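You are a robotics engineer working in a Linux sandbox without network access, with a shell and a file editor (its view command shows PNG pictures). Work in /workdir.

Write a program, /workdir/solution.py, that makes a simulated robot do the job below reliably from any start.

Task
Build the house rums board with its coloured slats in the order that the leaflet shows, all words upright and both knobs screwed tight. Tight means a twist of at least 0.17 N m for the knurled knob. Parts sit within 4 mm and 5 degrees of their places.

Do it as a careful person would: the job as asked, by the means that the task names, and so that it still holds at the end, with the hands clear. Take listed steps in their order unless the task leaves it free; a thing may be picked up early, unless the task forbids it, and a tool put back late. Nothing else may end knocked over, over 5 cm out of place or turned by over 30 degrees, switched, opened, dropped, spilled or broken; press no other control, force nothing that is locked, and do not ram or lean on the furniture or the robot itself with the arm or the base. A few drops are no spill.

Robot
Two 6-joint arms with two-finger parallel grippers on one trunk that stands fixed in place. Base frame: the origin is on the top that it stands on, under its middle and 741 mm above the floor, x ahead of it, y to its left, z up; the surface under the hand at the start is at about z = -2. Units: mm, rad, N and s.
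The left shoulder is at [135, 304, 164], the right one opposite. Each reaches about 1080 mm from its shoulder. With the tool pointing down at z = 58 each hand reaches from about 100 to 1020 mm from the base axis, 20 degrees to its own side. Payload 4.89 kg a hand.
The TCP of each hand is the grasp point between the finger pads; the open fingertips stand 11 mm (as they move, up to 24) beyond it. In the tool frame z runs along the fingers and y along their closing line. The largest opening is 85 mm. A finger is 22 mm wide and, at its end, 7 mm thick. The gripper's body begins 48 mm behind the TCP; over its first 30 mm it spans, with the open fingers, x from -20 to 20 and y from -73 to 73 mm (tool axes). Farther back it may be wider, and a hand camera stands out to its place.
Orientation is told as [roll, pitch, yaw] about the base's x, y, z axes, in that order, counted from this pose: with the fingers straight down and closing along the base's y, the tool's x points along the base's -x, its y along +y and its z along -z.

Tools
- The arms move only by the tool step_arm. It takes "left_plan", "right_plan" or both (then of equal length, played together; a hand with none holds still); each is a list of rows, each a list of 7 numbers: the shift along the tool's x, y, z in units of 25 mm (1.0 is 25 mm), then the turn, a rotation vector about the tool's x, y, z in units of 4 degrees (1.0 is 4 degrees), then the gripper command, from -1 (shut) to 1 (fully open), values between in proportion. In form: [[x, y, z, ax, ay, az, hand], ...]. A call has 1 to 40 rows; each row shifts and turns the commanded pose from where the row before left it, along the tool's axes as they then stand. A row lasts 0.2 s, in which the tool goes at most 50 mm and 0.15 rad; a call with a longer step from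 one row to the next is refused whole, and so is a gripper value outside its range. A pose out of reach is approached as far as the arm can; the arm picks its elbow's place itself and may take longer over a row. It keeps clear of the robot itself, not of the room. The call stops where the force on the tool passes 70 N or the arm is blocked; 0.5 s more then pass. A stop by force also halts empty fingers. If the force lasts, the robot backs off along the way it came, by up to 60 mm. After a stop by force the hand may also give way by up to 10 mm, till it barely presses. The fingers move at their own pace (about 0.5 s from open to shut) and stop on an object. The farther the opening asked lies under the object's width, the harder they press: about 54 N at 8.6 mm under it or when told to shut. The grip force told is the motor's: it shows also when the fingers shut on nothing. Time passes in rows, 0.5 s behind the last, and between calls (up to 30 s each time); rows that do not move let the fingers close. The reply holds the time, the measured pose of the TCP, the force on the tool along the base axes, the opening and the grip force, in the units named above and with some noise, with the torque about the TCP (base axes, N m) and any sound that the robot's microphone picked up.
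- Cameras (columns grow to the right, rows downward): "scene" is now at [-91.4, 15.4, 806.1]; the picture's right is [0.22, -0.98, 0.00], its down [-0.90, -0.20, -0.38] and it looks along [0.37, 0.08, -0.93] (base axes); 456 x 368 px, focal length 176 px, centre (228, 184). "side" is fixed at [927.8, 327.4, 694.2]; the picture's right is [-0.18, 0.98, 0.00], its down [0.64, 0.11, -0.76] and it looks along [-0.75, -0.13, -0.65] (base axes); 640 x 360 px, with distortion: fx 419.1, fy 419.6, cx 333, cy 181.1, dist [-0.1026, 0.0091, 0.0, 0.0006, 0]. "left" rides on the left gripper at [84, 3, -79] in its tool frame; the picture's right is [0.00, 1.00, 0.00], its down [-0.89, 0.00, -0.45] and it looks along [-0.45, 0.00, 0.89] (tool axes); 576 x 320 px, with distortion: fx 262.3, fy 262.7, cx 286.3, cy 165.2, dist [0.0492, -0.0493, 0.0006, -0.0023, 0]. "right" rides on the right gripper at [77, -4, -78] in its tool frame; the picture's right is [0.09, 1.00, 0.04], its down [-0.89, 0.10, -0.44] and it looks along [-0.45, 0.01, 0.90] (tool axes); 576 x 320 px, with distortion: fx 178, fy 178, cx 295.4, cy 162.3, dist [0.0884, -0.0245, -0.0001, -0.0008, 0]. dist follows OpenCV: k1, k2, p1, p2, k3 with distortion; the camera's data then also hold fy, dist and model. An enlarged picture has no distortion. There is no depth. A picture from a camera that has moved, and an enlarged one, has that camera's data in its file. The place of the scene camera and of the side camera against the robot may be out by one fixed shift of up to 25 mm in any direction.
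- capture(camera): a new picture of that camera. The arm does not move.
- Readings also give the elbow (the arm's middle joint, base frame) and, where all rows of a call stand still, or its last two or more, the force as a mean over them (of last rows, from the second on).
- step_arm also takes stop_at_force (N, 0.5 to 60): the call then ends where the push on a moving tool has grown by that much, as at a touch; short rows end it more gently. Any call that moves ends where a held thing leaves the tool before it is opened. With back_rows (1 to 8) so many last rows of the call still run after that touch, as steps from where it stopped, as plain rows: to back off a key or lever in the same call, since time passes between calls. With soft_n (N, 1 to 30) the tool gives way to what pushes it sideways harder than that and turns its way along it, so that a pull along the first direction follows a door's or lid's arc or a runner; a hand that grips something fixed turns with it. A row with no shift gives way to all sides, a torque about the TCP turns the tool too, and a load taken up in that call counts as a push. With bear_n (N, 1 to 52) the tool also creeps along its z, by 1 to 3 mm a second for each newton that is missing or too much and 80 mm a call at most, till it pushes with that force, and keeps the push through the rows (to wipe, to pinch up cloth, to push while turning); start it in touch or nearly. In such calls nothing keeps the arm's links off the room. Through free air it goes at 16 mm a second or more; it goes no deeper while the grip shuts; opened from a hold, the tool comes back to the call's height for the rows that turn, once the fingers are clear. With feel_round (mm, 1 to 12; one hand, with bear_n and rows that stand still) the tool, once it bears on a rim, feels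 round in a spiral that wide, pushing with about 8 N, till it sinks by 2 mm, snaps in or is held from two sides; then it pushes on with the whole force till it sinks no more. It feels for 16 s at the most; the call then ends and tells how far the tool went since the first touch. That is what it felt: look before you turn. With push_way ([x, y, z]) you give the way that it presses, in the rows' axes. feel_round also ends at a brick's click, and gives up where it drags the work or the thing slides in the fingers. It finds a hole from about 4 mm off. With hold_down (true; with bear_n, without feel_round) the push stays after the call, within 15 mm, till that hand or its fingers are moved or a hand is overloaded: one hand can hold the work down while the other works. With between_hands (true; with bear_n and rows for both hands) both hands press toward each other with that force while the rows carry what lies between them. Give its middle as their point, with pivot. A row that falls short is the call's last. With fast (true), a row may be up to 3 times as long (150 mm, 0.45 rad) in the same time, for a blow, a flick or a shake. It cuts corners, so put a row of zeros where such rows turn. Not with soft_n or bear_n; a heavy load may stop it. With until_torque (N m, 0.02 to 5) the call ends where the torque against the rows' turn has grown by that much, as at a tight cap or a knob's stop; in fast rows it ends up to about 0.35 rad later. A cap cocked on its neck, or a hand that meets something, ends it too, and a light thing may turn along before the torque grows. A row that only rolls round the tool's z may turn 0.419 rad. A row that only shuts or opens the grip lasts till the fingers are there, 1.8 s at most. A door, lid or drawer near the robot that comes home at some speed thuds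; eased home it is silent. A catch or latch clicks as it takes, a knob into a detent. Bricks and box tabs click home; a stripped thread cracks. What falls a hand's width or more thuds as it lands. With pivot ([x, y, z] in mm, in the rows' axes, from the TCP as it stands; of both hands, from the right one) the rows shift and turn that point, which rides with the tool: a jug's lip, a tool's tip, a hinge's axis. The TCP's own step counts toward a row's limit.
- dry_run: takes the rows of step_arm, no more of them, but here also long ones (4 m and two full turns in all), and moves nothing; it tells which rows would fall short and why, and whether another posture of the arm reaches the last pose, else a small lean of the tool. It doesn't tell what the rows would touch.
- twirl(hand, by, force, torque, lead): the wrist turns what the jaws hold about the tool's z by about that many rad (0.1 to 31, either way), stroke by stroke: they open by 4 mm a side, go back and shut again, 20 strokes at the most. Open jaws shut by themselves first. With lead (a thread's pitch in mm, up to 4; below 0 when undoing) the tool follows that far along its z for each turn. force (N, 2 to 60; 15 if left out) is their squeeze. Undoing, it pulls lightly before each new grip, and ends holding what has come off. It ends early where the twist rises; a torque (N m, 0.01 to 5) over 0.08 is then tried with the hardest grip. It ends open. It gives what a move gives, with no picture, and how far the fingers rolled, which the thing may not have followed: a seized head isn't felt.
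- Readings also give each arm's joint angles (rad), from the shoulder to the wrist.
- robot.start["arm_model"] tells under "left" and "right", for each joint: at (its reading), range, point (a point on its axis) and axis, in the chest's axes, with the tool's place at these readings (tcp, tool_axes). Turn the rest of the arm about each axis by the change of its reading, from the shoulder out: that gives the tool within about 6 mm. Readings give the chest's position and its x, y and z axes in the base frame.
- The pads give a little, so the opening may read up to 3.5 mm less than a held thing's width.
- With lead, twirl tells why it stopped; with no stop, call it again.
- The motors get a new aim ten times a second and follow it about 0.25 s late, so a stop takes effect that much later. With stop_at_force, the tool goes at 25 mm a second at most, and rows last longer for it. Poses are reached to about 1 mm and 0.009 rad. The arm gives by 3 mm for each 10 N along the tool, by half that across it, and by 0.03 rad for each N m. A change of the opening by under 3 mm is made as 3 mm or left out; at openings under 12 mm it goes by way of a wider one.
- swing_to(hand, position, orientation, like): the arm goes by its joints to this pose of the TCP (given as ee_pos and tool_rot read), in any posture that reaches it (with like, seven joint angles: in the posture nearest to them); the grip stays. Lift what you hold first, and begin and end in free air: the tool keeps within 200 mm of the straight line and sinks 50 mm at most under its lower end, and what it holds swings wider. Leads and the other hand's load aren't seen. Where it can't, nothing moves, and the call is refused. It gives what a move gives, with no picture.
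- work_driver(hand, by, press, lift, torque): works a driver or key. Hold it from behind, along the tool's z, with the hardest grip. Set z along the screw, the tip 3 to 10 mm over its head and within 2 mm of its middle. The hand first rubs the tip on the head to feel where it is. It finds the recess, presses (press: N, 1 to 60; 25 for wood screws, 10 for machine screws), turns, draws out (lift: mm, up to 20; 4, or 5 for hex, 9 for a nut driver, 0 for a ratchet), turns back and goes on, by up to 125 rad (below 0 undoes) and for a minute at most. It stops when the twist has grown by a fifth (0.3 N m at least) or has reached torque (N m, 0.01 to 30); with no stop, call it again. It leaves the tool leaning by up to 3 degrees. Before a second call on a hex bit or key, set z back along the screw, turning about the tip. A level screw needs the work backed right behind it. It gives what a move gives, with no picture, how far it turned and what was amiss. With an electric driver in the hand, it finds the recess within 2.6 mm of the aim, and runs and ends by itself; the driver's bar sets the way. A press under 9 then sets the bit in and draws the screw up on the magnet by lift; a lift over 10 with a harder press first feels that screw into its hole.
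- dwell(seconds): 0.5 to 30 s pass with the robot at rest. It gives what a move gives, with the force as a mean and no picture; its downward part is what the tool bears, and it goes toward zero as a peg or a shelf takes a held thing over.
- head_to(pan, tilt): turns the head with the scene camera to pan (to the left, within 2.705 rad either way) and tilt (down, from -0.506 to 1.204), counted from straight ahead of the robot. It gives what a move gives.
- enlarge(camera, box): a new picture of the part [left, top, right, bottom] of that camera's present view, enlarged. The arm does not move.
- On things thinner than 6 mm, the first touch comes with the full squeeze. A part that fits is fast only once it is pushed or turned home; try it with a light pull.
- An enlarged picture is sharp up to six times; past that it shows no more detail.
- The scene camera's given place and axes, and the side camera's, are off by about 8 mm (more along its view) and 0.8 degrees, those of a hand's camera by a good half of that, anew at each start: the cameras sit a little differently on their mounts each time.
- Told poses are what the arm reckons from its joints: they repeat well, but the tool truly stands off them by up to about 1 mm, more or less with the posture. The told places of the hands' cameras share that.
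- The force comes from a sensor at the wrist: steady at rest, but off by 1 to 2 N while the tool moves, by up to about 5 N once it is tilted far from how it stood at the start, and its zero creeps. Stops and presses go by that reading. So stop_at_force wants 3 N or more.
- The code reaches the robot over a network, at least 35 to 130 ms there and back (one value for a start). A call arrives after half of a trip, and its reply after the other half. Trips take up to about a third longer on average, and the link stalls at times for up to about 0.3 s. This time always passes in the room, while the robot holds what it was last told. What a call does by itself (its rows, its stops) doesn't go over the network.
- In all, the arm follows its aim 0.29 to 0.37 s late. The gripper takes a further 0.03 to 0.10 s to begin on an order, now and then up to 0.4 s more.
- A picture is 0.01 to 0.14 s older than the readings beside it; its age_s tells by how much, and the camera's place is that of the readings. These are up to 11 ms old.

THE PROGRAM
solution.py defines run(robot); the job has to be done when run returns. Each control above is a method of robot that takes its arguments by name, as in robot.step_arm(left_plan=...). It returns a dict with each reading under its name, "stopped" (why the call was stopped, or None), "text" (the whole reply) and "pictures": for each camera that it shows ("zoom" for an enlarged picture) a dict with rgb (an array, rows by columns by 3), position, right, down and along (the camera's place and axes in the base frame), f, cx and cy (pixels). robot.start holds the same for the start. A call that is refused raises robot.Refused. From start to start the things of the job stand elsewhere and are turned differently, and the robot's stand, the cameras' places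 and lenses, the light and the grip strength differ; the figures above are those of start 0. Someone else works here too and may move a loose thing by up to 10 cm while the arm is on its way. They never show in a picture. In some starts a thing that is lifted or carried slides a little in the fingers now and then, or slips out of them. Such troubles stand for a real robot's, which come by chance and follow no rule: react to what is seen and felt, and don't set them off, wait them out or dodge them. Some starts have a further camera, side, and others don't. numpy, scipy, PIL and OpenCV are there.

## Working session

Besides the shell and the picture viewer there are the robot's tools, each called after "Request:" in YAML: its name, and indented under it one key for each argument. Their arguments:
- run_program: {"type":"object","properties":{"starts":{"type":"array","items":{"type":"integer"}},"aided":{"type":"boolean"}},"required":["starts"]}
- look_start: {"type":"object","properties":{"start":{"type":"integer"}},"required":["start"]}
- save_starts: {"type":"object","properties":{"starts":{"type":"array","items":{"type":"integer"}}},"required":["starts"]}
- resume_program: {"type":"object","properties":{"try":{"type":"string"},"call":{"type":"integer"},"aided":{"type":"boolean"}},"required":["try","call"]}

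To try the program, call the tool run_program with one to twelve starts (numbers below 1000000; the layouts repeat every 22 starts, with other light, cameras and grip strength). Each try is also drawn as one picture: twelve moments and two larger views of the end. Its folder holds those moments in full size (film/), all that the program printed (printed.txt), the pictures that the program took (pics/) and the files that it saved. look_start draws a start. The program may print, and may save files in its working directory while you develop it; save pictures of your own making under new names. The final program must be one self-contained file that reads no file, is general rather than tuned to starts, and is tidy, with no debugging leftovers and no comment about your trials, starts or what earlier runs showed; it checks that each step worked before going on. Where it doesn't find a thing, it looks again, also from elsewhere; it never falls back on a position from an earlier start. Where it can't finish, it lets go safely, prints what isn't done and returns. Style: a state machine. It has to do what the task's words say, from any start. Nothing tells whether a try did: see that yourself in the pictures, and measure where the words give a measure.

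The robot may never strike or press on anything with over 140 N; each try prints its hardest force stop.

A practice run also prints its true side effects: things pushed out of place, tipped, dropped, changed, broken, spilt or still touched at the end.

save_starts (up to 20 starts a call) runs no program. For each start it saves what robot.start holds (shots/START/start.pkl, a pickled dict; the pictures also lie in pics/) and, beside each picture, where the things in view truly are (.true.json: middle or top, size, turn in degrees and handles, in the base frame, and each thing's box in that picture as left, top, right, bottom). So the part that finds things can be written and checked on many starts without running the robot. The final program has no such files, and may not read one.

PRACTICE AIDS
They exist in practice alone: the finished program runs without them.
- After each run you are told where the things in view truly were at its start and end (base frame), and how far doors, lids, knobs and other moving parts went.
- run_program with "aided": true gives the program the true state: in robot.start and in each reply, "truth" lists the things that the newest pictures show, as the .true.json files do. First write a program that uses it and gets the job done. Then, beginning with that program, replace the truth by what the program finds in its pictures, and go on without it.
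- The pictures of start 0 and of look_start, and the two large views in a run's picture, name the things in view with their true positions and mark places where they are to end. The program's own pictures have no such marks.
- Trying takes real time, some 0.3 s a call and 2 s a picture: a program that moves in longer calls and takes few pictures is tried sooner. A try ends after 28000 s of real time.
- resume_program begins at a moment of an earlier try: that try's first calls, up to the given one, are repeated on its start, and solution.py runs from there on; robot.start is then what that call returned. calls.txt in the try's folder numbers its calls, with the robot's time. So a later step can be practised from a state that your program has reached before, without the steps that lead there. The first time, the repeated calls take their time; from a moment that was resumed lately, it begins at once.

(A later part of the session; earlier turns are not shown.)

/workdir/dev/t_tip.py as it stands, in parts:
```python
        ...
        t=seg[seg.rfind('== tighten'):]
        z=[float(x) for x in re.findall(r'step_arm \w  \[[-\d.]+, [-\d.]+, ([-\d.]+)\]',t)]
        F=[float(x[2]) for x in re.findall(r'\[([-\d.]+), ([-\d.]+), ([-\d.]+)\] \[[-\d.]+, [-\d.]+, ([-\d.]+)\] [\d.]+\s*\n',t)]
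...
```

```bash
cd /workdir && grep -v dry_run runs/034_start7/log.txt | sed -n '/DROP post/,/== hand_over post/p' | sed "s/step_arm //; s/, /,/g; s/  */ /g; s/\[ /[/g; s/ \]/]/g" | grep -v "^ refine\|^ search" | cut -c1-200 | head -70; cat dev/sh.py; cat dev/src/75_plan.py
```

```text
DROP post from [295. -309. 376.] [([199.0,-316.0,115.0],83.0,0),([398.0,-219.0,9.0],-156.0,90)]
 #78 r [299.8,-309.8,462.4] [0.025,0.211,0.283] [-0.2,0.7,-1.0] [-0.1,0.01,0.0] 18.7
 #79 r [315.5,-307.1,536.2] [0.025,0.209,0.283] [0.2,0.6,-1.0] [-0.09,0.04,0.0] 18.7
== survey post 1 call 79 t 132
 #80 r [-128.3,-285.1,660.7] [-0.002,0.0,1.902] [0.0,-0.1,-0.3] [0.01,-0.03,0.0] 18.7
 find post 1.00 moved [-344.7 -333.7 -264.8] [68. 56.4 56.5] ERR [-298.3 -95. -178.9] yaw -82.8 tilt est 85.9 true 0 groo
== locate post 1 call 85 t 137
== examine post 1 call 85 t 137
 #87 r [-29.0,-144.8,192.4] [0.004,-0.403,-3.133] [-0.2,1.2,-1.4] [-0.17,0.1,0.06] 84.8
 #90 r [-179.0,-145.8,192.3] [0.002,-0.401,0.005] [0.0,-2.0,1.7] [0.25,0.08,0.14] 84.8
 identify post 1.00 moved [43.3 12.5 74.8] [6.6 -89.6 0.2] ERR [-190.5 -76.9 350.5] yaw 7.7 tilt est 92.2 true 0 groo
== choose post 1 call 92 t 161
 plan board cpu 0.0 None
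 plan other hand cpu 24.4 None
 plan table cpu 87.1 None
 plan board cpu 0.0 None
 plan other hand cpu 31.0 None
 plan table cpu 86.0 None
== make_room post 1 call 2164 t 161
!! Setback('no arm can take the post to its place')
== recover post 1 call 2164 t 161
 #2165 r [-208.6,-146.5,261.7] [0.003,-0.4,0.005] [0.4,-2.5,2.3] [0.32,0.15,0.11] 84.8
== survey post 1 call 2165 t 526
 #2166 r [-128.1,-283.2,660.7] [0.005,0.004,1.899] [-0.2,-1.2,0.5] [0.16,-0.05,0.0] 84.8
== locate post 1 call 2171 t 531
== examine post 1 call 2171 t 531
 #2173 r [-187.0,-194.7,199.3] [0.0,-0.405,1.058] [0.2,-0.9,2.1] [0.02,0.1,0.03] 84.8
 #2175 r [-127.4,-283.1,660.2] [0.005,0.002,1.904] [-0.4,-0.5,0.8] [0.08,-0.09,-0.03] 84.8
 #2178 r [-149.6,-128.7,214.6] [0.004,0.0,-2.086] [0.2,-0.5,1.2] [0.06,0.0,-0.01] 84.8
 identify post 1.00 moved [-51.4 2.2 42.7] [-1.7 89.3 -1.7] ERR [-302.2 -86.4 -147.8] yaw -83.0 tilt est 90.0 true 0 groo
== choose post 1 call 2180 t 545
 plan board cpu 0.0 None
 plan other hand cpu 3.4 None
 plan table cpu 15.1 None
 plan board cpu 0.0 None
 plan other hand cpu 2.9 None
 plan table cpu 14.3 None
== make_room post 1 call 2490 t 545
!! Setback('no arm can take the post to its place')
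== recover post 1 call 2490 t 545
 #2491 r [-150.2,-128.5,290.4] [0.004,0.002,-2.086] [0.0,-0.4,0.7] [0.05,-0.01,-0.02] 84.8
== survey post 1 call 2491 t 617
 #2492 r [-127.7,-283.9,660.0] [0.002,-0.002,1.901] [0.3,-0.1,0.6] [-0.01,0.03,-0.04] 84.8
== locate post 1 call 2497 t 622
== examine post 1 call 2497 t 622
 #2499 r [-39.0,-130.6,202.2] [0.0,-0.403,-2.613] [0.3,0.6,-0.5] [-0.07,0.06,0.02] 84.8
 #2502 r [-168.1,-205.4,203.2] [0.0,-0.403,0.529] [0.6,-1.3,3.0] [0.07,0.22,0.07] 84.8
 identify post 0.00 moved [107.5 -29. -7.7] [-84.8 -0.8 1.] ERR [-196.6 235.4 -42.6] yaw -82.9 tilt est 5.3 true 0 groo
== survey post 1 call 2504 t 636
 #2505 r [-127.7,-283.2,661.4] [0.004,-0.004,1.9] [-0.2,-0.2,0.6] [0.03,-0.05,-0.04] 84.8
 find post 1.00 moved [-108.2 497.8 -21.3] [83. 2.4 -2.5] ERR [-298.4 -80.8 -657.] yaw -82.8 tilt est 88.2 true 0 groo
== locate post 1 call 2510 t 655
== examine post 1 call 2510 t 655
 #2512 l [-170.1,373.7,198.2] [0.002,-0.403,-0.518] [0.2,0.1,0.7] [0.02,0.08,0.0] 85.1
 #2515 l [-142.8,402.0,198.4] [0.002,-0.405,-1.044] [0.4,-0.5,0.4] [0.09,0.08,0.0] 85.1
 identify post 0.00 moved [0.2 1.7 102.9] [-95.5 0.2 -0.1] ERR [-297.5 649.5 72.7] yaw -82.8 tilt est 7.6 true 0 groo
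== survey post 1 call 2517 t 673
 #2518 l [-127.1,282.6,660.1] [-0.009,0.004,-1.902] [-0.1,0.1,1.1] [-0.03,0.0,-0.01] 85.1
 find post 1.00 moved [564.7 -523.6 -65.8] [68.6 -69.1 -43.6] ERR [-0.6 -3.2 24.3] yaw 82.6 tilt est 90.0 true 90 groo
== locate post 1 call 2523 t 693
== examine post 1 call 2523 t 693
 #2525 r [396.3,-299.3,179.7] [0.0,-0.402,1.859] [-0.3,0.5,1.4] [-0.16,0.02,0.02] 84.8
 #2528 r [354.4,-154.7,179.4] [-0.004,-0.4,-1.283] [0.8,-1.3,1.2] [0.26,0.08,-0.04] 84.8
 identify post 1.00 moved [2.3 3.4 176.6] [-149.6 -99.2 0.5] ERR [0.8 0.3 -19.8] yaw 29.4 tilt est 90.0 true 90 groo
== choose post 1 call 2530 t 718
 plan board cpu 0.0 None
 plan other hand cpu 6.3 right at [17.1 0. 48.4] x [0.3 0. -1.] z [-1. 0. -0.3] seat [450. 80. 339.4] polar [0.9 421.9 289.2 -1.3 -0.5 -0.2]
== approach post 1 call 2532 t 718
 #2533 r [356.8,-231.7,99.4] [0.002,0.265,0.298] [0.0,0.9,0.0] [-0.14,0.03,0.01] 40.9
== grasp post 1 call 2534 t 747
from lib import *
# sh.py cols scale run:n[,n..][r]   (r = raw)
ims=[]
for a in sys.argv[3:]:
    run,ns=a.split(':'); S=shots(run)
    for n in ns.split(','):
        raw=n.endswith('r'); d=[d for d in S if d['n']<=int(n.rstrip('r'))][-1]; P,B=scene(d)
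        ims.append(overlay(P,[] if raw else B.known(),float(sys.argv[2]),text=f"{run} #{d['n']} {d['state']}"))
mont(ims,'/workdir/dev/m.png',int(sys.argv[1]),1)
# ------------------------------------------------------------------------------------ planning

HOVER = Pose(-75 * Z)       # from this far behind its grip a part is looked at
LIFT = 36.0                 # frees a part from its block
MEETING_PLACES = np.array([(450, -80, 430), (450, 80, 430), (350, 0, 430.0)])
BOARD, OTHER_HAND, TABLE = TARGETS = "board", "other hand", "table"

# seat: where the part is to go, in the step's frame. opening: of the fingers, as they come to the part.
Plan = namedtuple("Plan", "arm grip target seat opening")


class Room:
    """What an arm has to keep clear of: some blocks, itself, and the other arm, parked unless its balls are given."""

    def __init__(self, arm, boxes, partner=None):
        self.arm, self.boxes, self.alone = arm, boxes, partner is None
        self.partner = arm.partner.balls(arm.partner.rest, FULL_OPENING) if self.alone else partner

    def gaps(self, pose, opening, load):
        hand, links = hand_balls(pose, opening, load), self.arm.link_balls(pose)
        moving = np.vstack([hand, *links[1:]])
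        margins = 5 * (np.arange(len(moving)) >= len(hand))
        return np.concatenate([clearance(moving, self.boxes) - margins, spacing(moving, self.partner) - 6,
                               self.arm.own_gaps(pose, np.vstack([hand, links[4]])) - 8])

    def strain(self, pose, opening=FULL_OPENING, load=()):
        """How awkward a pose is for the arm; infinite where it can't be taken."""
        if not (self.arm.spans(pose) and self.arm.spans(pose @ HOVER)):
            return np.inf
        gaps = self.gaps(pose, opening, load)
        if gaps.min() < 1:
            return np.inf
        _, radius, _, _, roll, twist = self.arm.polar(pose)
        return (np.maximum(1 - gaps / 25, 0) ** 2).sum() + ((radius - 480) / 300) ** 2 + roll ** 4 + (twist / 3) ** 4

    def reaches(self, goal, *further, opening=FULL_OPENING, load=(), start=None):
        """Whether the way is open from the start, or from where the arm is, to the goal, straight on, and home."""
        arm = self.arm
        way = arm.route(start or arm.aim, goal, load) + (arm.route(goal, arm.rest, load) if self.alone else [])
        way += [goal.toward(end, share) for end in further for share in (0.3, 0.6, 0.9)]
        if any(self.gaps(pose, opening, load).min() < 0 for pose in way):
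            return False
        if self.alone:
            arm.partner.park()
        return arm.can_follow(arm.route(arm.aim, goal, load), *further)


class Planner:
    """Picks the arm, the grip and the seat for a step's part, as things stand."""

    def __init__(self, step, finger_room=FINGER_ROOM):
        bench, self.step, self.part, self.finger_room = step.bench, step, step.part, finger_room
        self.obstacles = bench.obstacles()
        self.others = bench.obstacles([self.part])
        self.beside_board = bench.obstacles([self.part, *bench.with_riders(bench.foot)])
        self.free_places = bench.free_places(self.part)
        self.outlooks = {}

    def meetings(self, arm, grip):
        """Poses in which to hold the part out. The hand points away from its shoulder, and must be able to back off."""
        part = self.part
        low, high = part.size * part.shape.core
        footprint = Box(Pose(), low - 500 * Z, high + 500 * Z)
        if part.shape is KNOB or footprint.distance((grip.tool @ HOVER)(FINGERTIP * Z)) < 26:
            return []
        return [upright(spot, arm.polar(fingers_down(spot))[0] - bearing(grip.tool.R[:, 2]) + aside) @ Pose(-high[2] / 2 * Z)
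                for spot in MEETING_PLACES for aside in (-0.7, -0.35, 0, 0.35, 0.7)]

    def seats(self, arm, grip, target):
        if target == BOARD:
            return self.step.seats if grip.direct else []
        rests = (place @ posture for place in self.free_places for posture in self.step.postures(grip))
        return [self.step.frame.inverse() @ pose for pose in (rests if target == TABLE else self.meetings(arm, grip))]

    def delivery(self, plan):
        """The tool's pose just over the seat, and the part's points in the tool's axes."""
        local = self.part.local if self.part.holder is plan.arm else plan.grip.tool.inverse()
        height = max(3.0, self.step.release * (plan.target == BOARD))
        return self.step.frame @ plan.seat.shifted(height * Z) @ local.inverse(), local(self.part.skin)

    def rooms(self, arm, target, giver):
        """For the way to the part, and for the way with it."""
        return Room(arm, self.obstacles, giver), Room(arm, self.beside_board if target == BOARD else self.others)

    def options(self, arm, target, pose, giver=None):
        """Yields cost and plan of each way to move the part from that pose. giver: balls of an arm that holds it out."""
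        before, after = self.rooms(arm, target, giver)
        held = self.part.holder is arm
        for grip in [arm.hold] if held else (grip for grip in self.step.grips if grip.direct or target != BOARD):
            pick, failures = pose @ grip.tool, self.step.failures[arm, grip, target]
            opening, parting = grip.width + self.finger_room, grip.width + FINGER_ROOM
            lean = np.arccos(np.clip(-pick.R[2, 2], -1, 1))
            if failures > 2 or not held and (lean > 1.35 or abs(pick.R[2, 1]) > 0.7):
                continue
            lever = length(level(pose(self.part.size * self.part.shape.core.mean(0)) - pick(12 * Z)))
            cost = 0 if held else 3 * (lean + failures) + (lever / 55) ** 4 + before.strain(pick, opening)
            for seat in self.seats(arm, grip, target) if np.isfinite(cost) else ():
                plan = Plan(arm, grip, target, seat, opening)
                place, load = self.delivery(plan)
                total = cost + after.strain(place, parting, load) + 20 * (seat.R[2, 2] < 0.9)
                if target == OTHER_HAND and np.isfinite(total):
                    sequels = self.options(arm.partner, BOARD, self.step.frame @ seat, arm.balls(place, parting))
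                    total += min(map(first, sequels), default=np.inf)
                if np.isfinite(total):
                    yield total, plan

    def leads_on(self, plan):
        """Whether an arm could take the part further from the plan's place on the table."""
        pose = self.step.frame @ plan.seat
        key = tuple(np.round([*pose.p / 10, *pose.R[:, 2], *pose.R @ self.part.shape.axis], 1))
        if key not in self.outlooks:
            ways = itertools.product((plan.arm, plan.arm.partner), TARGETS if plan.seat.R[2, 2] < 0.9 else TARGETS[:2])
            self.outlooks[key] = any(sequel.seat.R[2, 2] > 0.9 for way in ways for _, sequel in self.options(*way, pose))
        return self.outlooks[key]

    def best(self, arms, target, giver=None):
        """The easiest plan whose ways are open, or None."""
        blocked = set()
        options = [option for arm in arms for option in self.options(arm, target, self.part.pose, giver)]
        for _, plan in sorted(options, key=first):
            if plan[:2] in blocked or target == TABLE and not self.leads_on(plan):
                continue
            before, after = self.rooms(plan.arm, target, giver)
            pick = None if self.part.holder is plan.arm else self.part.pose @ plan.grip.tool
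            (place, load), parting = self.delivery(plan), plan.grip.width + FINGER_ROOM
            start = pick and pick.shifted(LIFT * Z)
            if pick and not before.reaches(pick @ HOVER, pick, opening=plan.opening):
                blocked.add(plan[:2])
            elif giver is not None or after.reaches(place, place @ HOVER, opening=parting, load=load, start=start):
                return plan
        return None
```

```bash
cd /workdir && cat dev/src/50_bench.py
```

```text
# ------------------------------------------------------------------------------ the table's map

WORK_MIDDLE, WORK_EXTENT = np.array([300.0, 0.0, 0.0]), (420, 620)
ON_TABLE = (6, 6, 0, 0, 0, 0.06)     # how a thing that stands on the table may differ from a guess
ASLANT = (6, 6, 6, 0.1, 0.1, 0.1)    # the same for a part that fell
RESTING_HEIGHTS = (0, 16, 38)       # of the table, the slat block, and the foot or the post block
LEAST_SUPPORT = 0.5
NEARBY = (250, 250)                 # the region in which a thing that was moved is looked for

# The head's mast and the arms' base plates.
FIXTURES = [Box(Pose(), (-25, -25, 0), (25, 25, 320)), Box(Pose(), (-50, -50, 0), (50, 50, 15)),
            Box(Pose(300 * Z, turn(-0.25 * Y)), (-25, -35, 0), (25, 35, 550)),
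            *(Box(Pose((60, y, -9)), *block(204, 204, 9)) for y in (-423, 423))]

# Where the leaflet draws the slats, from the lowest up: in steps 3 to 7, and in the finished board.
SLATS_IN_STEPS = [(49.5, 216.8, 0), (150.5, 222.8, 0), (-151.5, 141.3, 0), (-51, 147.5, 0), (50, 153.5, 0)]
SLATS_IN_RESULT = [(-26.5, 36 + 7.7 * row, 0) for row in range(5)]
SLAT_RIDGE = np.linspace((-70, 0, SLAT_HEIGHT), (70, 0, SLAT_HEIGHT), 41)


def pair_colours(wanted, offered):
    """For each wanted shade the index of the offered one like it, whatever the light on the two sets."""
    sets = [(np.array(own) - np.mean(own, 0)) * (0.7, 0.7, 1) for own in (wanted, offered)]
    wanted, offered = (own / np.sqrt((own ** 2).sum(1).mean()) for own in sets)
    return linear_sum_assignment(((wanted[:, None] - offered) ** 2).sum(-1))[1].tolist()


class Bench:
    """What is known of the table and the things on it."""

    def __init__(self):
        self.size, self.table = np.ones(1), 0.0
        self.leaflet = Part("leaflet", LEAFLET, np.ones(1))
        self.foot, self.rail = Part("foot", FOOT, self.size), Part("rail", RAIL, self.size)
        self.slat_block = Part("slat block", SLAT_BLOCK, self.size)
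        self.post_block = Part("post block", POST_BLOCK, self.size)
        self.slats = [Part("slat", SLAT, self.size, holder=self.slat_block) for _ in range(5)]
        self.posts = [Part("post", POST, self.size, holder=self.post_block) for _ in range(2)]
        self.knobs = [Part("knob", KNOB, self.size) for _ in range(2)]
        self.parts = [self.leaflet, self.foot, self.slat_block, self.post_block, self.rail,
                      *self.slats, *self.posts, *self.knobs]
        self.missing, self.strays, self.tints = set(), set(), {}

    def forget(self):
        """Starts from a packed kit whose things are still to be found."""
        for index, slat in enumerate(self.slats):
            slat.local = Pose(self.size * (0, (index - 2) * SLOT_PITCH, SLOT_FLOOR))
        for index, post in enumerate(self.posts):
            post.local = Pose(self.size * (0, (index - 0.5) * POST_PITCH, SOCKET_FLOOR))
        self.missing = {part for part in self.parts if not part.holder}

    def uproot(self, part):
        """From now on the part is a stray, which may lie anywhere and on any side."""
        part.haunts.append(part.pose)
        self.strays.add(part)

    def lose(self, part):
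        part.give_to(None)
        self.missing.add(part)

    def with_riders(self, part):
        return [part, *(rider for rider in self.parts if rider.holder is part)]

    def landmarks(self, part):
        """What shows where a part is. Of the board these are foot and posts; the rest has too much play."""
        return [own for own in self.with_riders(part) if part is not self.foot or own.shape in (FOOT, POST)]

    def known(self, but=()):
        return [part for part in self.parts if not (part in self.missing or part.holder in self.missing or part in but)]

    def solids(self, but=()):
        return [solid for part in self.known(but) for solid in part.solids]

    def obstacles(self, but=()):
        table = Box(Pose(self.table * Z), (-2000, -2000, -500), (2000, 2000, 0))
        berth = [Box(self.leaflet.pose, (-225, 100, -60), (225, 318, 15))] * (self.leaflet not in self.missing)
        return [table, *FIXTURES, *berth, *(hull for part in self.known(but) for hull in part.hulls)]

    def free_places(self, part):
        """Poses in which the part could stand on the table, well within both arms' reach."""
        spots = np.array(list(itertools.product(range(160, 500, 20), range(-300, 301, 20), [self.table], [0])))
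        spots, things = spots[length(abs(spots) - (60, 420, 0, 0)) > 290], self.obstacles([part])[1:]
        room = np.minimum(clearance(spots, things), clearance(spots + (0, 0, 150, 30), things))
        places = []
        for _ in range(3):
            spot = spots[np.argmax(room)]
            room[length(spots - spot) < 90] = 0
            places += [upright(spot[:3], yaw) for yaw in np.radians(range(0, 360, 45))]
        return places

    def support(self, parts, picture, share=0.15):
        """How well the picture bears out the parts' places, from 0 to 1. It must show that share of them."""
        solids = self.solids(parts) + [solid for part in parts for solid in part.solids]
        matches = [Match(part, picture, solids, 0) for part in parts]
        hits, seen, facing = np.sum([(match.hits, len(match.points), match.facing) for match in matches], 0)
        return hits / max(seen, share * facing, 1)

    def refine(self, part, pictures, spread=ON_TABLE, reaches=(6, 3, 2), frame=None, also=()):
        """Fits a part with all that rides on it. Returns the support of the first picture."""
        group = self.landmarks(part)
        fit(group, pictures, [part.freedom(spread, frame), *also], self.known(), reaches)
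        return self.support(group, pictures[0])

    def unexplained(self, picture, stray):
        """A copy of the picture in which the edges of all known things but the stray count for little."""
        view, solids = copy(picture), self.solids([stray])
        view.weights = np.ones_like(picture.weights)
        hollows = [Part("hollows", shape, self.size, holder=holder)
                   for shape, holder in ((SLOTS, self.slat_block), (SOCKETS, self.post_block))]
        for part in self.known([stray]) + hollows:
            match = Match(part, picture, solids, 0)
            strokes = np.round(16 * (match.strokes - 0.5)).astype(np.int32)
            cv2.polylines(view.weights, list(strokes), False, 0.35, round(1.5 * match.tolerance), shift=4)
        return view

    def in_sight(self, part, picture):
        return picture.shows(part.flesh, FIXTURES + self.solids(self.with_riders(part))).mean() > 0.5

    def stands_out(self, part, picture):
        """Whether the hue where the part is taken to be differs from that of the table around it."""
        points = part.flesh[picture.shows(part.flesh, self.solids(self.with_riders(part)))]
        around = level(part.middle) + circle(length(part.corners[0] - part.middle) + 20, self.table, count=24)
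        gaps = length((picture.shades_at(points) - picture.shade_of(around))[:, 1:]) if len(points) else 0
        return np.median(gaps) > (0.25 if part.shape is KNOB else 0.08)

    def stands_free(self, part):
        return (all(solid.distance(part.middle) > -3 for solid in self.solids(self.with_riders(part)))
                and all(length(level(part.middle - decoy)) > 35 for decoy in part.decoys))

    def merit(self, part, picture):
        """The support for a part that is looked for."""
        support = self.support(self.landmarks(part), picture, 0.45)
        return support * (self.stands_free(part) and (part in self.strays or self.stands_out(part, picture)))

    def search(self, part, picture, middle=WORK_MIDDLE, extent=WORK_EXTENT):
        """Slides and turns a thing, as it lies, to its best place in a region. Returns the merit of that place."""
        part.pose = part.pose.shifted(level(middle - part.middle))
        top, best = part.top, (0, part.pose)
        yaws = [0] if part.shape is KNOB else np.radians(np.arange(-90, 90, 2.5))
        poses = [part.pose.turned(yaw * top.R[:, 2], top.p) for yaw in yaws]
        others = self.solids(self.with_riders(part))
        if part in self.strays:     # it may lie on the low things
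            others = [*FIXTURES, *self.solids([part, self.foot, self.post_block, *self.with_riders(self.slat_block)])]
        for _, part.pose in scan(part, picture, top, extent, 1.5 if part.shape is KNOB else 2.5, poses, others):
            self.refine(part, [picture], ASLANT if part in self.strays and not part.holder else ON_TABLE, (6, 5, 3, 2))
            best = max(best, (self.merit(part, picture), part.pose), key=first)
        merit, part.pose = best
        return merit

    def settle(self, part, tries):
        """Takes the best of the (merit, pose) pairs, if it is good enough. Else the part keeps the first pose."""
        merit, pose = max(tries, key=first)
        found = merit >= (min(0.45 + 0.05 * len(part.decoys), 0.6) if part in self.strays else part.shape.sure)
        part.pose = pose if found else tries[0][1]
        if found:
            self.missing.discard(part)
        return found

    def sweep(self, part, picture, heights, *region):
        """Searches for a stray on each of its sides, and at each height over the table. Yields (merit, pose)."""
        for roll, height in itertools.product([0] if part.shape is KNOB else [0, np.pi / 2], heights):
            part.lay(turn(roll * X), self.table + height)
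            yield self.search(part, picture, *region), part.pose

    def recall(self, part, picture):
        """Tries the places where a stray has been, or was to go. A slat can stick in the grooves, a post in a socket."""
        guesses = [part.pose, *part.haunts]
        if part.shape is SLAT:
            guesses += [part.haunts[-1].shifted(height * Z) for height in range(15, 150, 15)]
        if part.shape is POST:
            guesses += [haunt.shifted(15 * Z).turned(tilt, haunt(28 * Z))
                        for haunt in part.haunts for angle in (0.1, 0.2, 0.3) for tilt in circle(angle, 0)]
        for part.pose in guesses:
            self.refine(part, [picture], ASLANT, (10, 6, 3, 2))
            yield self.merit(part, picture), part.pose

    def find(self, part, picture, *region):
        """Looks for a missing thing in a wide view. Unless it is a stray, it stands upright on the table."""
        before = (0, part.pose)
        if part not in self.strays:
            part.lay(np.eye(3), self.table)
            return self.settle(part, [before, (self.search(part, picture, *region), part.pose)])
        view = self.unexplained(picture, part)
        if part in self.tints:      # no other thing has its colour
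            alike = length(view.tints - self.tints[part]) < 0.4 * length(self.tints[part])
            alike = ndimage.binary_dilation(ndimage.binary_opening(alike, np.ones((2, 2))), iterations=4)
            view.weights = np.maximum(0.7 * view.weights, alike)
        return self.settle(part, [before, *self.recall(part, view), *self.sweep(part, view, RESTING_HEIGHTS, *region)])

    def evidence(self, part, view):
        """The edges that a part explains, less its misses. Views disagree a little, so each may shift the part."""
        start = part.pose
        fit([part], [view], [part.freedom((0.5, 0.5, 0.5, 0, 0, 0))], self.known(), (1.5,))
        match, part.pose = Match(part, view, self.solids([part]), 0), start
        return match.hits - 0.5 * len(match.points)

    def weigh(self, part, views, guesses, reaches):
        """Fits each guess to all views, and keeps the best."""
        tries = []
        for part.pose in guesses:
            fit([part], views, [part.freedom(np.multiply(ASLANT, 2))], self.known(), reaches)
            tries.append((sum(self.evidence(part, view) for view in views), part.pose))
        part.pose = max(tries, key=first)[1]

    def ground(self, part):
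        """A part that seems to lie about level does so, on a surface next to it or as deep as it stood before."""
        if length(part.tilt) < 0.15 and np.ptp(part.corners @ np.cross(Z, part.tilt)) < 7:
            part.pose = part.pose.turned(part.tilt, part.middle)
            floors = [box.corners[:, 2].max() for box in self.obstacles([part]) if box.distance(part.flesh).min() < 8]
            shift = min(np.array([*floors, *(haunt.p[2] for haunt in part.haunts)]) - part.corners[:, 2].min(), key=abs)
            part.pose = part.pose.shifted(shift * Z * (abs(shift) < 4))

    def reading(self, part, picture):
        """Over zero where the words on the face toward the camera stand upright, else under it.

        A slat's word begins with a tall capital. The gap between the rail's words is right of the middle.
        """
        high, toward = part.shape.core[1], unit(picture.pose.p - part.middle) @ part.pose.R[:, 1]
        right, up = np.meshgrid(np.linspace(-56, 56, 161), np.linspace(-12.6, 12.6, 37))
        face = np.sign(toward) * np.dstack([-right, np.full(up.shape, high[1])])
        points = part.at(np.dstack([face, up + high[2] / 2]))
        seen = ndimage.binary_erosion(picture.shows(points, self.solids([part])), np.ones((1, 11)), border_value=1)
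        strokes = seen * abs(ndimage.gaussian_filter(picture.shades_at(points)[..., 0], 1, (0, 1)))
        ink = np.clip(strokes / (np.percentile(strokes, 95) + 1e-6) - 0.3, 1e-6, 0.4)
        if part.shape is SLAT:
            right, up = (values - np.average(values, weights=ink) for values in (right, up))
        pattern = -right * (up ** 2 if part.shape is SLAT else abs(abs(right) - 6) < 2.5)
        return np.average(pattern, weights=ink) * abs(toward) * seen.mean() ** 2

    def identify(self, part, pictures):
        """Finds from several pictures just how a stray lies. Returns whether it is there at all."""
        views = [self.unexplained(picture, part) for picture in pictures]
        middle, guesses = part.middle, [part.pose]
        extent = [length(part.corners[0] - middle) + 35] * 2
        for view in views[:2]:
            guesses.append(max(self.recall(part, view), key=first)[1])
            guesses += [pose for _, pose in self.sweep(part, view, (8, 27, *RESTING_HEIGHTS), middle, extent)]
        self.weigh(part, views, guesses, (10, 7, 4, 2))
        for reaches in (10, 6, 3), (5, 3, 2, 1):
            unrolled = turn(part.tilt @ part.pose.R * part.shape.axis)
            self.weigh(part, views, [part.pose, *(part.spun(unrolled @ axes) for axes in part.shape.lookalikes)], reaches)
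        if np.mean(sorted(self.support([part], view, 0.45) for view in views)[-2:]) < LEAST_SUPPORT:
            part.decoys.append(middle)
            return False
        self.ground(part)
        if part.shape in (SLAT, RAIL) and sum(self.reading(part, view) for view in views) < 0:
            part.pose = part.spun(turn(np.pi * Y))
        return True

    def track(self, part, picture):
        """Finds a thing where it was, or near there if it has been moved."""
        tries = [(0, part.pose), (self.refine(part, [picture]) + 0.05, part.pose)]
        return self.settle(part, [*tries, (self.search(part, picture, part.middle, NEARBY), part.pose)])

    def find_size(self, picture):
        """Sets the kit's size to what the foot seems to have in the picture."""
        tries = []
        for self.size[:] in (0.93, 1.0, 1.07):
            self.search(self.foot, picture)
            support = self.refine(self.foot, [picture], reaches=(10, 6, 3), also=[numbers_freedom(self.size, [0.04])])
            tries.append((support, self.size[0]))
        self.size[:] = max(tries)[1]

    def find_depth(self, picture, lifts):
        """Finds the foot near where it was, at the height that it seems to have in the picture. Returns its support."""
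        foot, start, tries = self.foot, self.foot.pose, []
        for lift in lifts:
            foot.pose = start.shifted(lift * Z)
            self.search(foot, picture, start.p, NEARBY)
            tries.append((self.refine(foot, [picture], (6, 6, 15, 0, 0, 0.03), (10, 6, 3)), foot.pose))
        support, foot.pose = max(tries, key=first)
        return support

    def find_leaflet(self, camera):
        """Returns a close-up of the leaflet, or None."""
        leaflet, view = self.leaflet, camera.capture()
        planes = [upright((x, 0, self.table), yaw) @ SHEET
                  for x in range(340, 860, 35) for yaw in np.radians(range(-130, -49, 8))]
        hits = [hit for plane in planes for hit in scan(leaflet, view, plane @ Pose(150 * Y), (750, 400), 7, [plane])]
        leaflet.pose = max(hits, key=first)[1]
        fit([leaflet], [view], [leaflet.freedom((20, 20, 20, 0, 0, 0.08))], reaches=(20, 12, 8))
        view = camera.close_up(leaflet.corners)
        fit([leaflet], [view], [leaflet.freedom((10, 10, 10, 0.03, 0.03, 0.04))], reaches=(8, 5, 3))
        if self.support([leaflet], view, 0.5) < 0.7:
            return None
        eye = view.pose.p
        stretch = (eye[2] - self.table) / (eye[2] - leaflet.pose.p[2])      # it stands on the table
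        leaflet.pose = Pose(eye + stretch * (leaflet.pose.p - eye), leaflet.pose.R)
        leaflet.size *= stretch
        self.missing.discard(leaflet)
        return view

    def drawn_shades(self, picture, places):
        stroke = np.linspace((-10, 1.9, 0), (10, -1.9, 0), 15)
        return [picture.shade_of(self.leaflet.at(stroke + place)) for place in places]

    def slat_shades(self, picture):
        return [picture.shade_of(slat.at(SLAT_RIDGE)) for slat in self.slats]

    def note_tints(self, picture):
        for slat in set(self.slats) & set(self.known(self.strays)):
            self.tints[slat] = np.median(sample(picture.tints, picture.project(slat.at(SLAT_RIDGE))), 0)
```

```bash
cd /workdir/dev && python3 sh.py 3 0.7 034_start7:88,91,92,2526,2529,2530 && cat t_ex.py
```

```text
# t_ex.py run:n ...  re-identify at an examine state that starts at call n
from lib import *
ims=[]
for a in sys.argv[1:]:
    run,n=a.split(':'); S=shots(run); ds=list(itertools.takewhile(lambda d:d['state'].startswith('examine'),[d for d in S if d['n']>int(n)]))
    V=[scene(d)[0] for d in ds]; B=scene(ds[0])[1]; nxt=[d for d in S if d['n']>ds[-1]['n']][0]
    i=int(np.argmax([length(x[0]-y[0])+abs(x[1]-y[1]).sum() for x,y in zip(ds[0]['parts'],nxt['parts'])])); part=B.parts[i]; B.uproot(part)
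    t0=time.time(); ok=B.identify(part,V); print(a,part.name,ok,part.middle,np.degrees(part.tilt),[round(B.support([part],v),2) for v in V],'%.0fs'%(time.time()-t0))
    ims+=[overlay(v,[part],1,B.known(),a) for v in V]
mont(ims,'/workdir/dev/m.png',3,1)
```

View /workdir/dev/m.png

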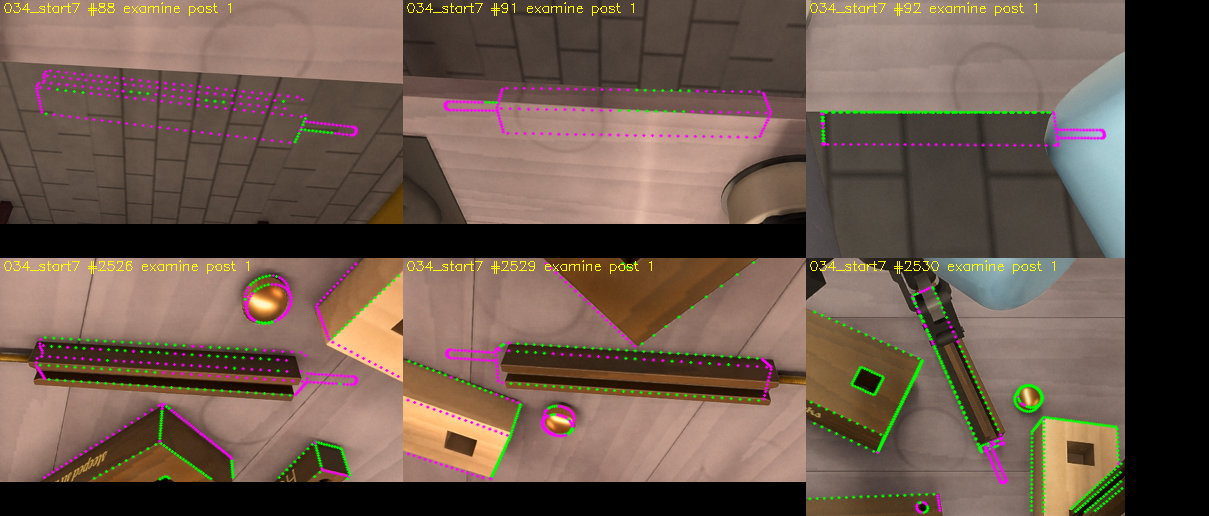

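```bash
cd /workdir/dev && python3 t_ex.py 034_start7:2523 && python3 -c "
import cv2; im=cv2.imread('m.png'); cv2.imwrite('m.png',cv2.resize(im,None,fx=.75,fy=.75,interpolation=cv2.INTER_AREA))"; sed -n 95,202p src/20_parts.py
```

```text
034_start7:2523 post False [ 246.22 -347.88  134.47] [ 1.43  1.04 -0.  ] [np.float64(0.0), np.float64(0.29), np.float64(0.55)] 13s
POST, KNOB = post_shape(), knob_shape()

# The leaflet leans back. SHEET maps its printed side, from the middle of the lower edge on.
SHEET = Pose(R=turn(np.radians(61) * X))
LEAFLET = Shape([((-210, 0, -4), (210, 303, 0))], [rectangle(420, 303, 0, 0, 151.5), rectangle(137, 52, 0, 125.5, 46)])

# The rims of the open finger pads as the hand's camera sees them, in the tool's axes.
PAD_RIMS = np.array([[(-8, 42.5, 9.2), (8, 42.5, 9.2)], [(11, 43, 6.85), (11, 48.5, 6.85)],
                     [(13.4, 42.5, 4), (13.4, 42.5, -22)], [(-9.75, 42.5, 4), (-9.75, 42.5, -22)]])
PADS = Shape([block(1, 1, 1)], [*PAD_RIMS, *PAD_RIMS * [1, -1, 1]])


class Part:
    """A thing on the table. It moves with its holder, which is another part or an arm."""

    def __init__(self, name, shape, size, pose=Pose(), holder=None):
        self.name, self.shape, self.size = name, shape, size
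        self.local, self.holder = pose, holder
        self.haunts = []        # poses from which it has been taken, or to which it was to go
        self.decoys = []        # places where it seemed to be, but wasn't

    @property
    def pose(self):
        return self.holder.pose @ self.local if self.holder else self.local

    @pose.setter
    def pose(self, pose):
        self.local = self.holder.pose.inverse() @ pose if self.holder else pose

    def give_to(self, holder):
        pose, self.holder = self.pose, holder
        self.pose = pose

    def at(self, points):
        return self.pose(self.size * points)

    @property
    def middle(self):
        return self.at(self.shape.core.mean(0))

    @property
    def up(self):
        """That one of its own axes, with its sign, which points up most."""
        axis = np.argmax(abs(self.pose.R[2]))
        return np.sign(self.pose.R[2, axis]) * np.eye(3)[axis]

    @property
    def tilt(self):
        """The turn that would make its upper face level."""
        return np.cross(self.pose.R @ self.up, Z)

    @property
    def top(self):
        """The plane of its upper face."""
        low, high = self.shape.core
        return Pose(self.at((low + high + self.up * (high - low)) / 2), turn(-self.tilt))

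    @property
    def corners(self):
        return Box(self.pose, self.size * self.shape.low, self.size * self.shape.high).corners

    @property
    def hulls(self):
        return [Box(self.pose, low, high) for low, high in self.size * self.shape.bounds]

    @property
    def solids(self):
        return [Box(self.pose, low, high) for low, high in self.size * self.shape.blocks]

    @property
    def skin(self):
        """Some points all over the part, in its own axes."""
        return self.size * self.shape.points[::5]

    @property
    def flesh(self):
        """Some points within the part."""
        low, high = self.shape.core
        return self.at(low + (high - low) * list(itertools.product((0.08, 0.2, 0.5, 0.8, 0.92), repeat=3)))

    def spun(self, axes):
        """Its pose if it were turned about its middle, to these axes within its own."""
        return Pose(self.middle, self.pose.R @ axes) @ Pose(-self.size * self.shape.core.mean(0))

    def lay(self, axes, height):
        """Turns the part to the axes, and brings its lowest corner to the height."""
        self.pose = self.spun(self.pose.R.T @ axes)
        self.pose = self.pose.shifted((height - self.corners[:, 2].min()) * Z)

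    def outline(self, picture):
        """Points and tangents, in the model's axes, of the edges and of the round bodies' rims."""
        rims = []
        for body in self.shape.rounds:
            order = cv2.convexHull(picture.project(self.at(body)).astype(np.float32), returnPoints=False).ravel()
            rims.append(body[[*order, order[0]]])
        points, tangents = Shape.dotted(rims)
        return np.vstack([self.shape.points, points]), np.vstack([self.shape.tangents, tangents])

    def freedom(self, spread, frame=None):
        """For a fit: the part may shift and turn, in the frame's axes, by about these six amounts."""
        frame = frame or Pose(self.middle)
        relative = frame.inverse() @ self.pose

        def apply(values):
            self.pose = frame @ Pose(values[:3], turn(values[3:])) @ relative
        return apply, spread
```

View /workdir/dev/m.png

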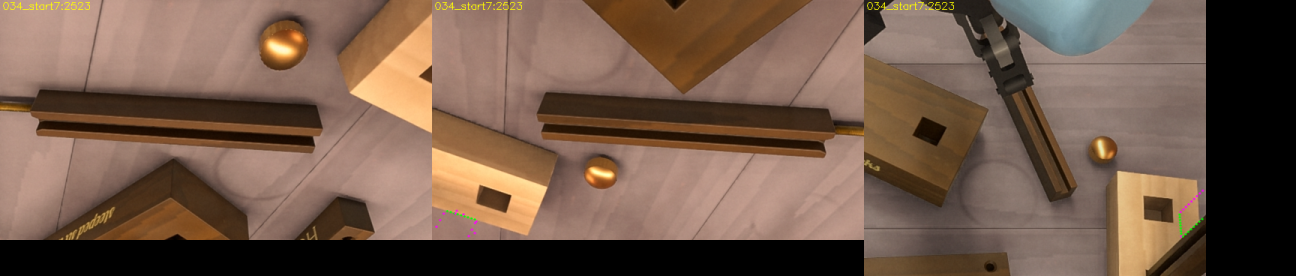

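```bash
cd /workdir/dev && python3 sh.py 3 0.8 034_start7:2540,2541,2545 ; grep -h -A3 "== hand_over" ../runs/03[0-4]*/log.txt | grep inhand | sed "s/, /,/g; s/  */ /g; s/\[ /[/g; s/ \]/]/g" | cut -c1-150
```

```text
 inhand post ['0.73','0.58'] moved [-0.3 -0.9 0.5] [-0.6 -0.1 -0.1] ERR [-0.6 -0.2 -18.] yaw -0.1 tilt est 0.6 true 0 groo
 inhand slat ['0.71','0.66'] moved [0.5 -4.4 -0.5] [-0.1 0.3 -1.1] ERR [2.2 -4.3 -0.1] yaw -0.9 tilt est 0.1 true 0 bana
 inhand slat ['0.66','0.77'] moved [-1.6 2.5 0.2] [-0.1 -0.5 1.4] ERR [0.8 -3.8 -0.4] yaw -0.2 tilt est 0.7 true 1 bana
 inhand slat ['0.83','0.74'] moved [-0.8 -2.2 0.4] [-0.2 -0.3 -0.4] ERR [-1.6 -0.8 0.5] yaw -0.5 tilt est 0.2 true 0 hibi
 inhand post ['0.52','0.84'] moved [1.5 0.1 0.5] [-0.2 0.8 0.1] ERR [2.2 -0.1 -18.6] yaw 1.1 tilt est 1.0 true 0 groo
 inhand slat ['0.76','0.70'] moved [-1.6 2.1 0.8] [-0. -0.1 0.4] ERR [-0.6 0.8 1.] yaw 0.5 tilt est 0.3 true 0 mint
 inhand rail ['0.78','0.38'] moved [0.5 -2.8 -0.7] [-0.1 0.4 -1.6] ERR [0.3 -1.9 -0.9] yaw -1.6 tilt est 0.3 true 0 titl
 inhand slat ['0.67','0.72'] moved [-0.5 3.7 -0.1] [0.1 0.2 -0.2] ERR [-0.2 1.9 -0.4] yaw -0.1 tilt est 0.1 true 0 hibi
 inhand rail ['0.38','0.21'] moved [-0. -3.5 0.4] [0. -0. 2.9] ERR [-7.4 -35.3 0.8] yaw 34.0 tilt est 0.2 true 0 titl
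 inhand rail ['0.22','0.33'] moved [-2.1 2.7 0.1] [0.1 0.2 -1.4] ERR [-10.4 -33.6 1.3] yaw 32.6 tilt est 0.2 true 0 titl
 inhand rail ['0.41','0.28'] moved [-1.8 -5.9 0.3] [-0. 0.2 5.8] ERR [-16.9 -36.8 1.2] yaw 37.9 tilt est 0.2 true 0 titl
 inhand rail ['0.26','0.34'] moved [3. 0.4 0.1] [0. 0.1 -3.3] ERR [-12.5 -36.9 1.4] yaw 34.8 tilt est 0.4 true 1 titl
 inhand rail ['0.43','0.26'] moved [-0.4 -4.2 0.4] [-0. -0.1 3.8] ERR [-14. -41.5 1.1] yaw 37.9 tilt est 0.4 true 1 titl
 inhand rail ['0.26','0.37'] moved [1.5 2.9 -0.1] [0. 0.1 -2.] ERR [-12. -38.1 1.1] yaw 35.3 tilt est 0.2 true 1 titl
 inhand rail ['0.40','0.27'] moved [0.4 3.5 0.] [0. -0. -4.] ERR [-11.7 -35.9 1.5] yaw 31.1 tilt est 0.3 true 1 titl
 inhand rail ['0.27','0.33'] moved [2.7 1.4 0.] [0. 0.2 -3.1] ERR [-6.9 -33.5 1.3] yaw 27.9 tilt est 0.1 true 1 titl
 inhand slat ['0.91','0.73'] moved [1.1 0.6 0.2] [-0.1 -0. 0.6] ERR [-1.1 0. 0.3] yaw -0.1 tilt est 0.3 true 0 hibi
 inhand slat ['0.67','0.55'] moved [-1.6 2.6 -0.1] [0. 0.3 -0.4] ERR [-0.3 3.4 -0.6] yaw -0.2 tilt est 0.5 true 0 coco
 inhand rail ['0.46','0.88'] moved [0.6 -3.2 0.2] [-0.1 0. -0.1] ERR [-0.4 -2.3 0.8] yaw -0.3 tilt est 0.4 true 1 titl
 inhand post ['0.63','0.69'] moved [0.1 0. 1.4] [0.6 -0.6 0.] ERR [-1.9 -0.9 -18.5] yaw -0.1 tilt est 0.8 true 0 groo
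 inhand slat ['0.81','0.33'] moved [0. 0.2 0.5] [0.1 -0.1 0.] ERR [-0.4 0.3 1.1] yaw 0.2 tilt est 0.2 true 0 mint
 inhand slat ['0.71','0.62'] moved [0.2 0.4 0.5] [0.1 -0.4 0.1] ERR [-0.4 0.1 1.9] yaw 0.4 tilt est 0.5 true 0 bana
 inhand slat ['0.83','0.44'] moved [-0.1 0.4 1.5] [-0. 0.3 -0.2] ERR [-0.2 -0.8 0.4] yaw 0.1 tilt est 0.2 true 0 hibi
 inhand slat ['0.89','0.14'] moved [-0.1 0.4 1.] [-0.1 0.4 -0.2] ERR [-0.1 -0.4 0.2] yaw -0.1 tilt est 0.3 true 0 mint
 inhand slat ['0.85','0.26'] moved [0.4 0.2 1.7] [-0.1 -0.5 -0.1] ERR [1. -0.8 0.7] yaw 0.0 tilt est 0.5 true 0 bana
 inhand slat ['0.94','0.76'] moved [0.3 0.4 1.4] [0. -0.4 -0.1] ERR [0.6 0.2 1.2] yaw -0.6 tilt est 0.4 true 0 mint
 inhand post ['0.66','0.33'] moved [-0.9 -0.7 0.1] [-0.1 0.6 0.] ERR [0.4 0. -18.4] yaw 0.0 tilt est 0.8 true 0 groo
 inhand post ['0.79','0.77'] moved [-0.2 -3.6 -0.7] [-4.6 0.5 0.] ERR [-0.5 0.7 -19.3] yaw 1.1 tilt est 4.6 true 5 groo
 inhand slat ['0.75','0.70'] moved [-0. -1. 0.2] [-0.4 -0. -0.2] ERR [0.1 -1.2 0.3] yaw -0.2 tilt est 0.5 true 1 hibi
 inhand post ['0.87','0.37'] moved [-0.3 -1. 1.] [-0.7 -0. 0.] ERR [0.1 0.5 -18.6] yaw -0.0 tilt est 0.6 true 0 groo
 inhand post ['0.84','0.30'] moved [0.8 0.1 -0.2] [0.1 -0.5 0.] ERR [-0.2 -0.4 -19.7] yaw -0.2 tilt est 0.8 true 1 groo
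 inhand slat ['0.85','0.46'] moved [-0.1 -0.2 0.1] [0.2 0.4 -0.] ERR [0.7 -0.6 0.7] yaw -0.5 tilt est 0.5 true 1 hibi
 inhand slat ['0.65','0.11'] moved [0.1 1. 0.5] [-0.3 0. 0.7] ERR [0.8 2.4 0.] yaw 1.2 tilt est 0.5 true 1 coco
 inhand slat ['0.58','0.36'] moved [0. -1.3 -0.4] [-0.1 0.1 -0.] ERR [-0. -0.6 0.] yaw 0.1 tilt est 0.4 true 1 coff
 inhand slat ['0.82','0.01'] moved [-3.2 0.3 -5.2] [0.1 5.8 0.1] ERR [-2.2 0.1 -5.8] yaw -0.3 tilt est 5.9 true 0 mint
 inhand slat ['0.80','0.00'] moved [-0. 0.2 1.1] [0.1 -0.1 0.] ERR [-0.8 -2. 0.3] yaw -0.9 tilt est 0.3 true 1 bana
 inhand slat ['0.84','0.22'] moved [-0.1 -1.1 -0.] [-0.1 0.1 -0.3] ERR [0.4 -0.1 -0.8] yaw -0.9 tilt est 0.3 true 0 hibi
 inhand slat ['0.82','0.25'] moved [-0. 0.7 0.2] [0.1 0. -0.] ERR [-0.3 -0.2 -0.3] yaw -0.6 tilt est 0.3 true 0 coff
 inhand slat ['0.84','0.31'] moved [-0. 0.6 -0.1] [0.1 0.1 -0.] ERR [0. 0.2 -0.8] yaw -0.0 tilt est 0.2 true 0 bana
 inhand rail ['0.65','0.25'] moved [0.1 0.5 0.3] [-0.1 -0.4 0.7] ERR [-0.2 1.4 -0.1] yaw 0.7 tilt est 0.4 true 0 titl
 inhand rail ['0.80','0.18'] moved [-0. 0.2 0.4] [-0.3 0.2 -0.2] ERR [0.3 0.6 0.7] yaw 0.2 tilt est 0.7 true 0 titl
 inhand post ['0.54','0.16'] moved [3. -0.4 1.1] [-0.1 -3.5 -0.1] ERR [-2.4 -0.2 -17.1] yaw 0.4 tilt est 3.6 true 0 groo
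 inhand slat ['0.57','0.28'] moved [-0.1 0.2 -0.] [-0.2 0.1 -0.4] ERR [0.4 1.1 -0.3] yaw -0.2 tilt est 0.3 true 0 coff
 inhand slat ['0.71','0.73'] moved [0.4 -5.3 -0.5] [-0.1 -0. 0.5] ERR [-0.2 -5.6 -0.3] yaw 0.8 tilt est 0.3 true 1 mint
```

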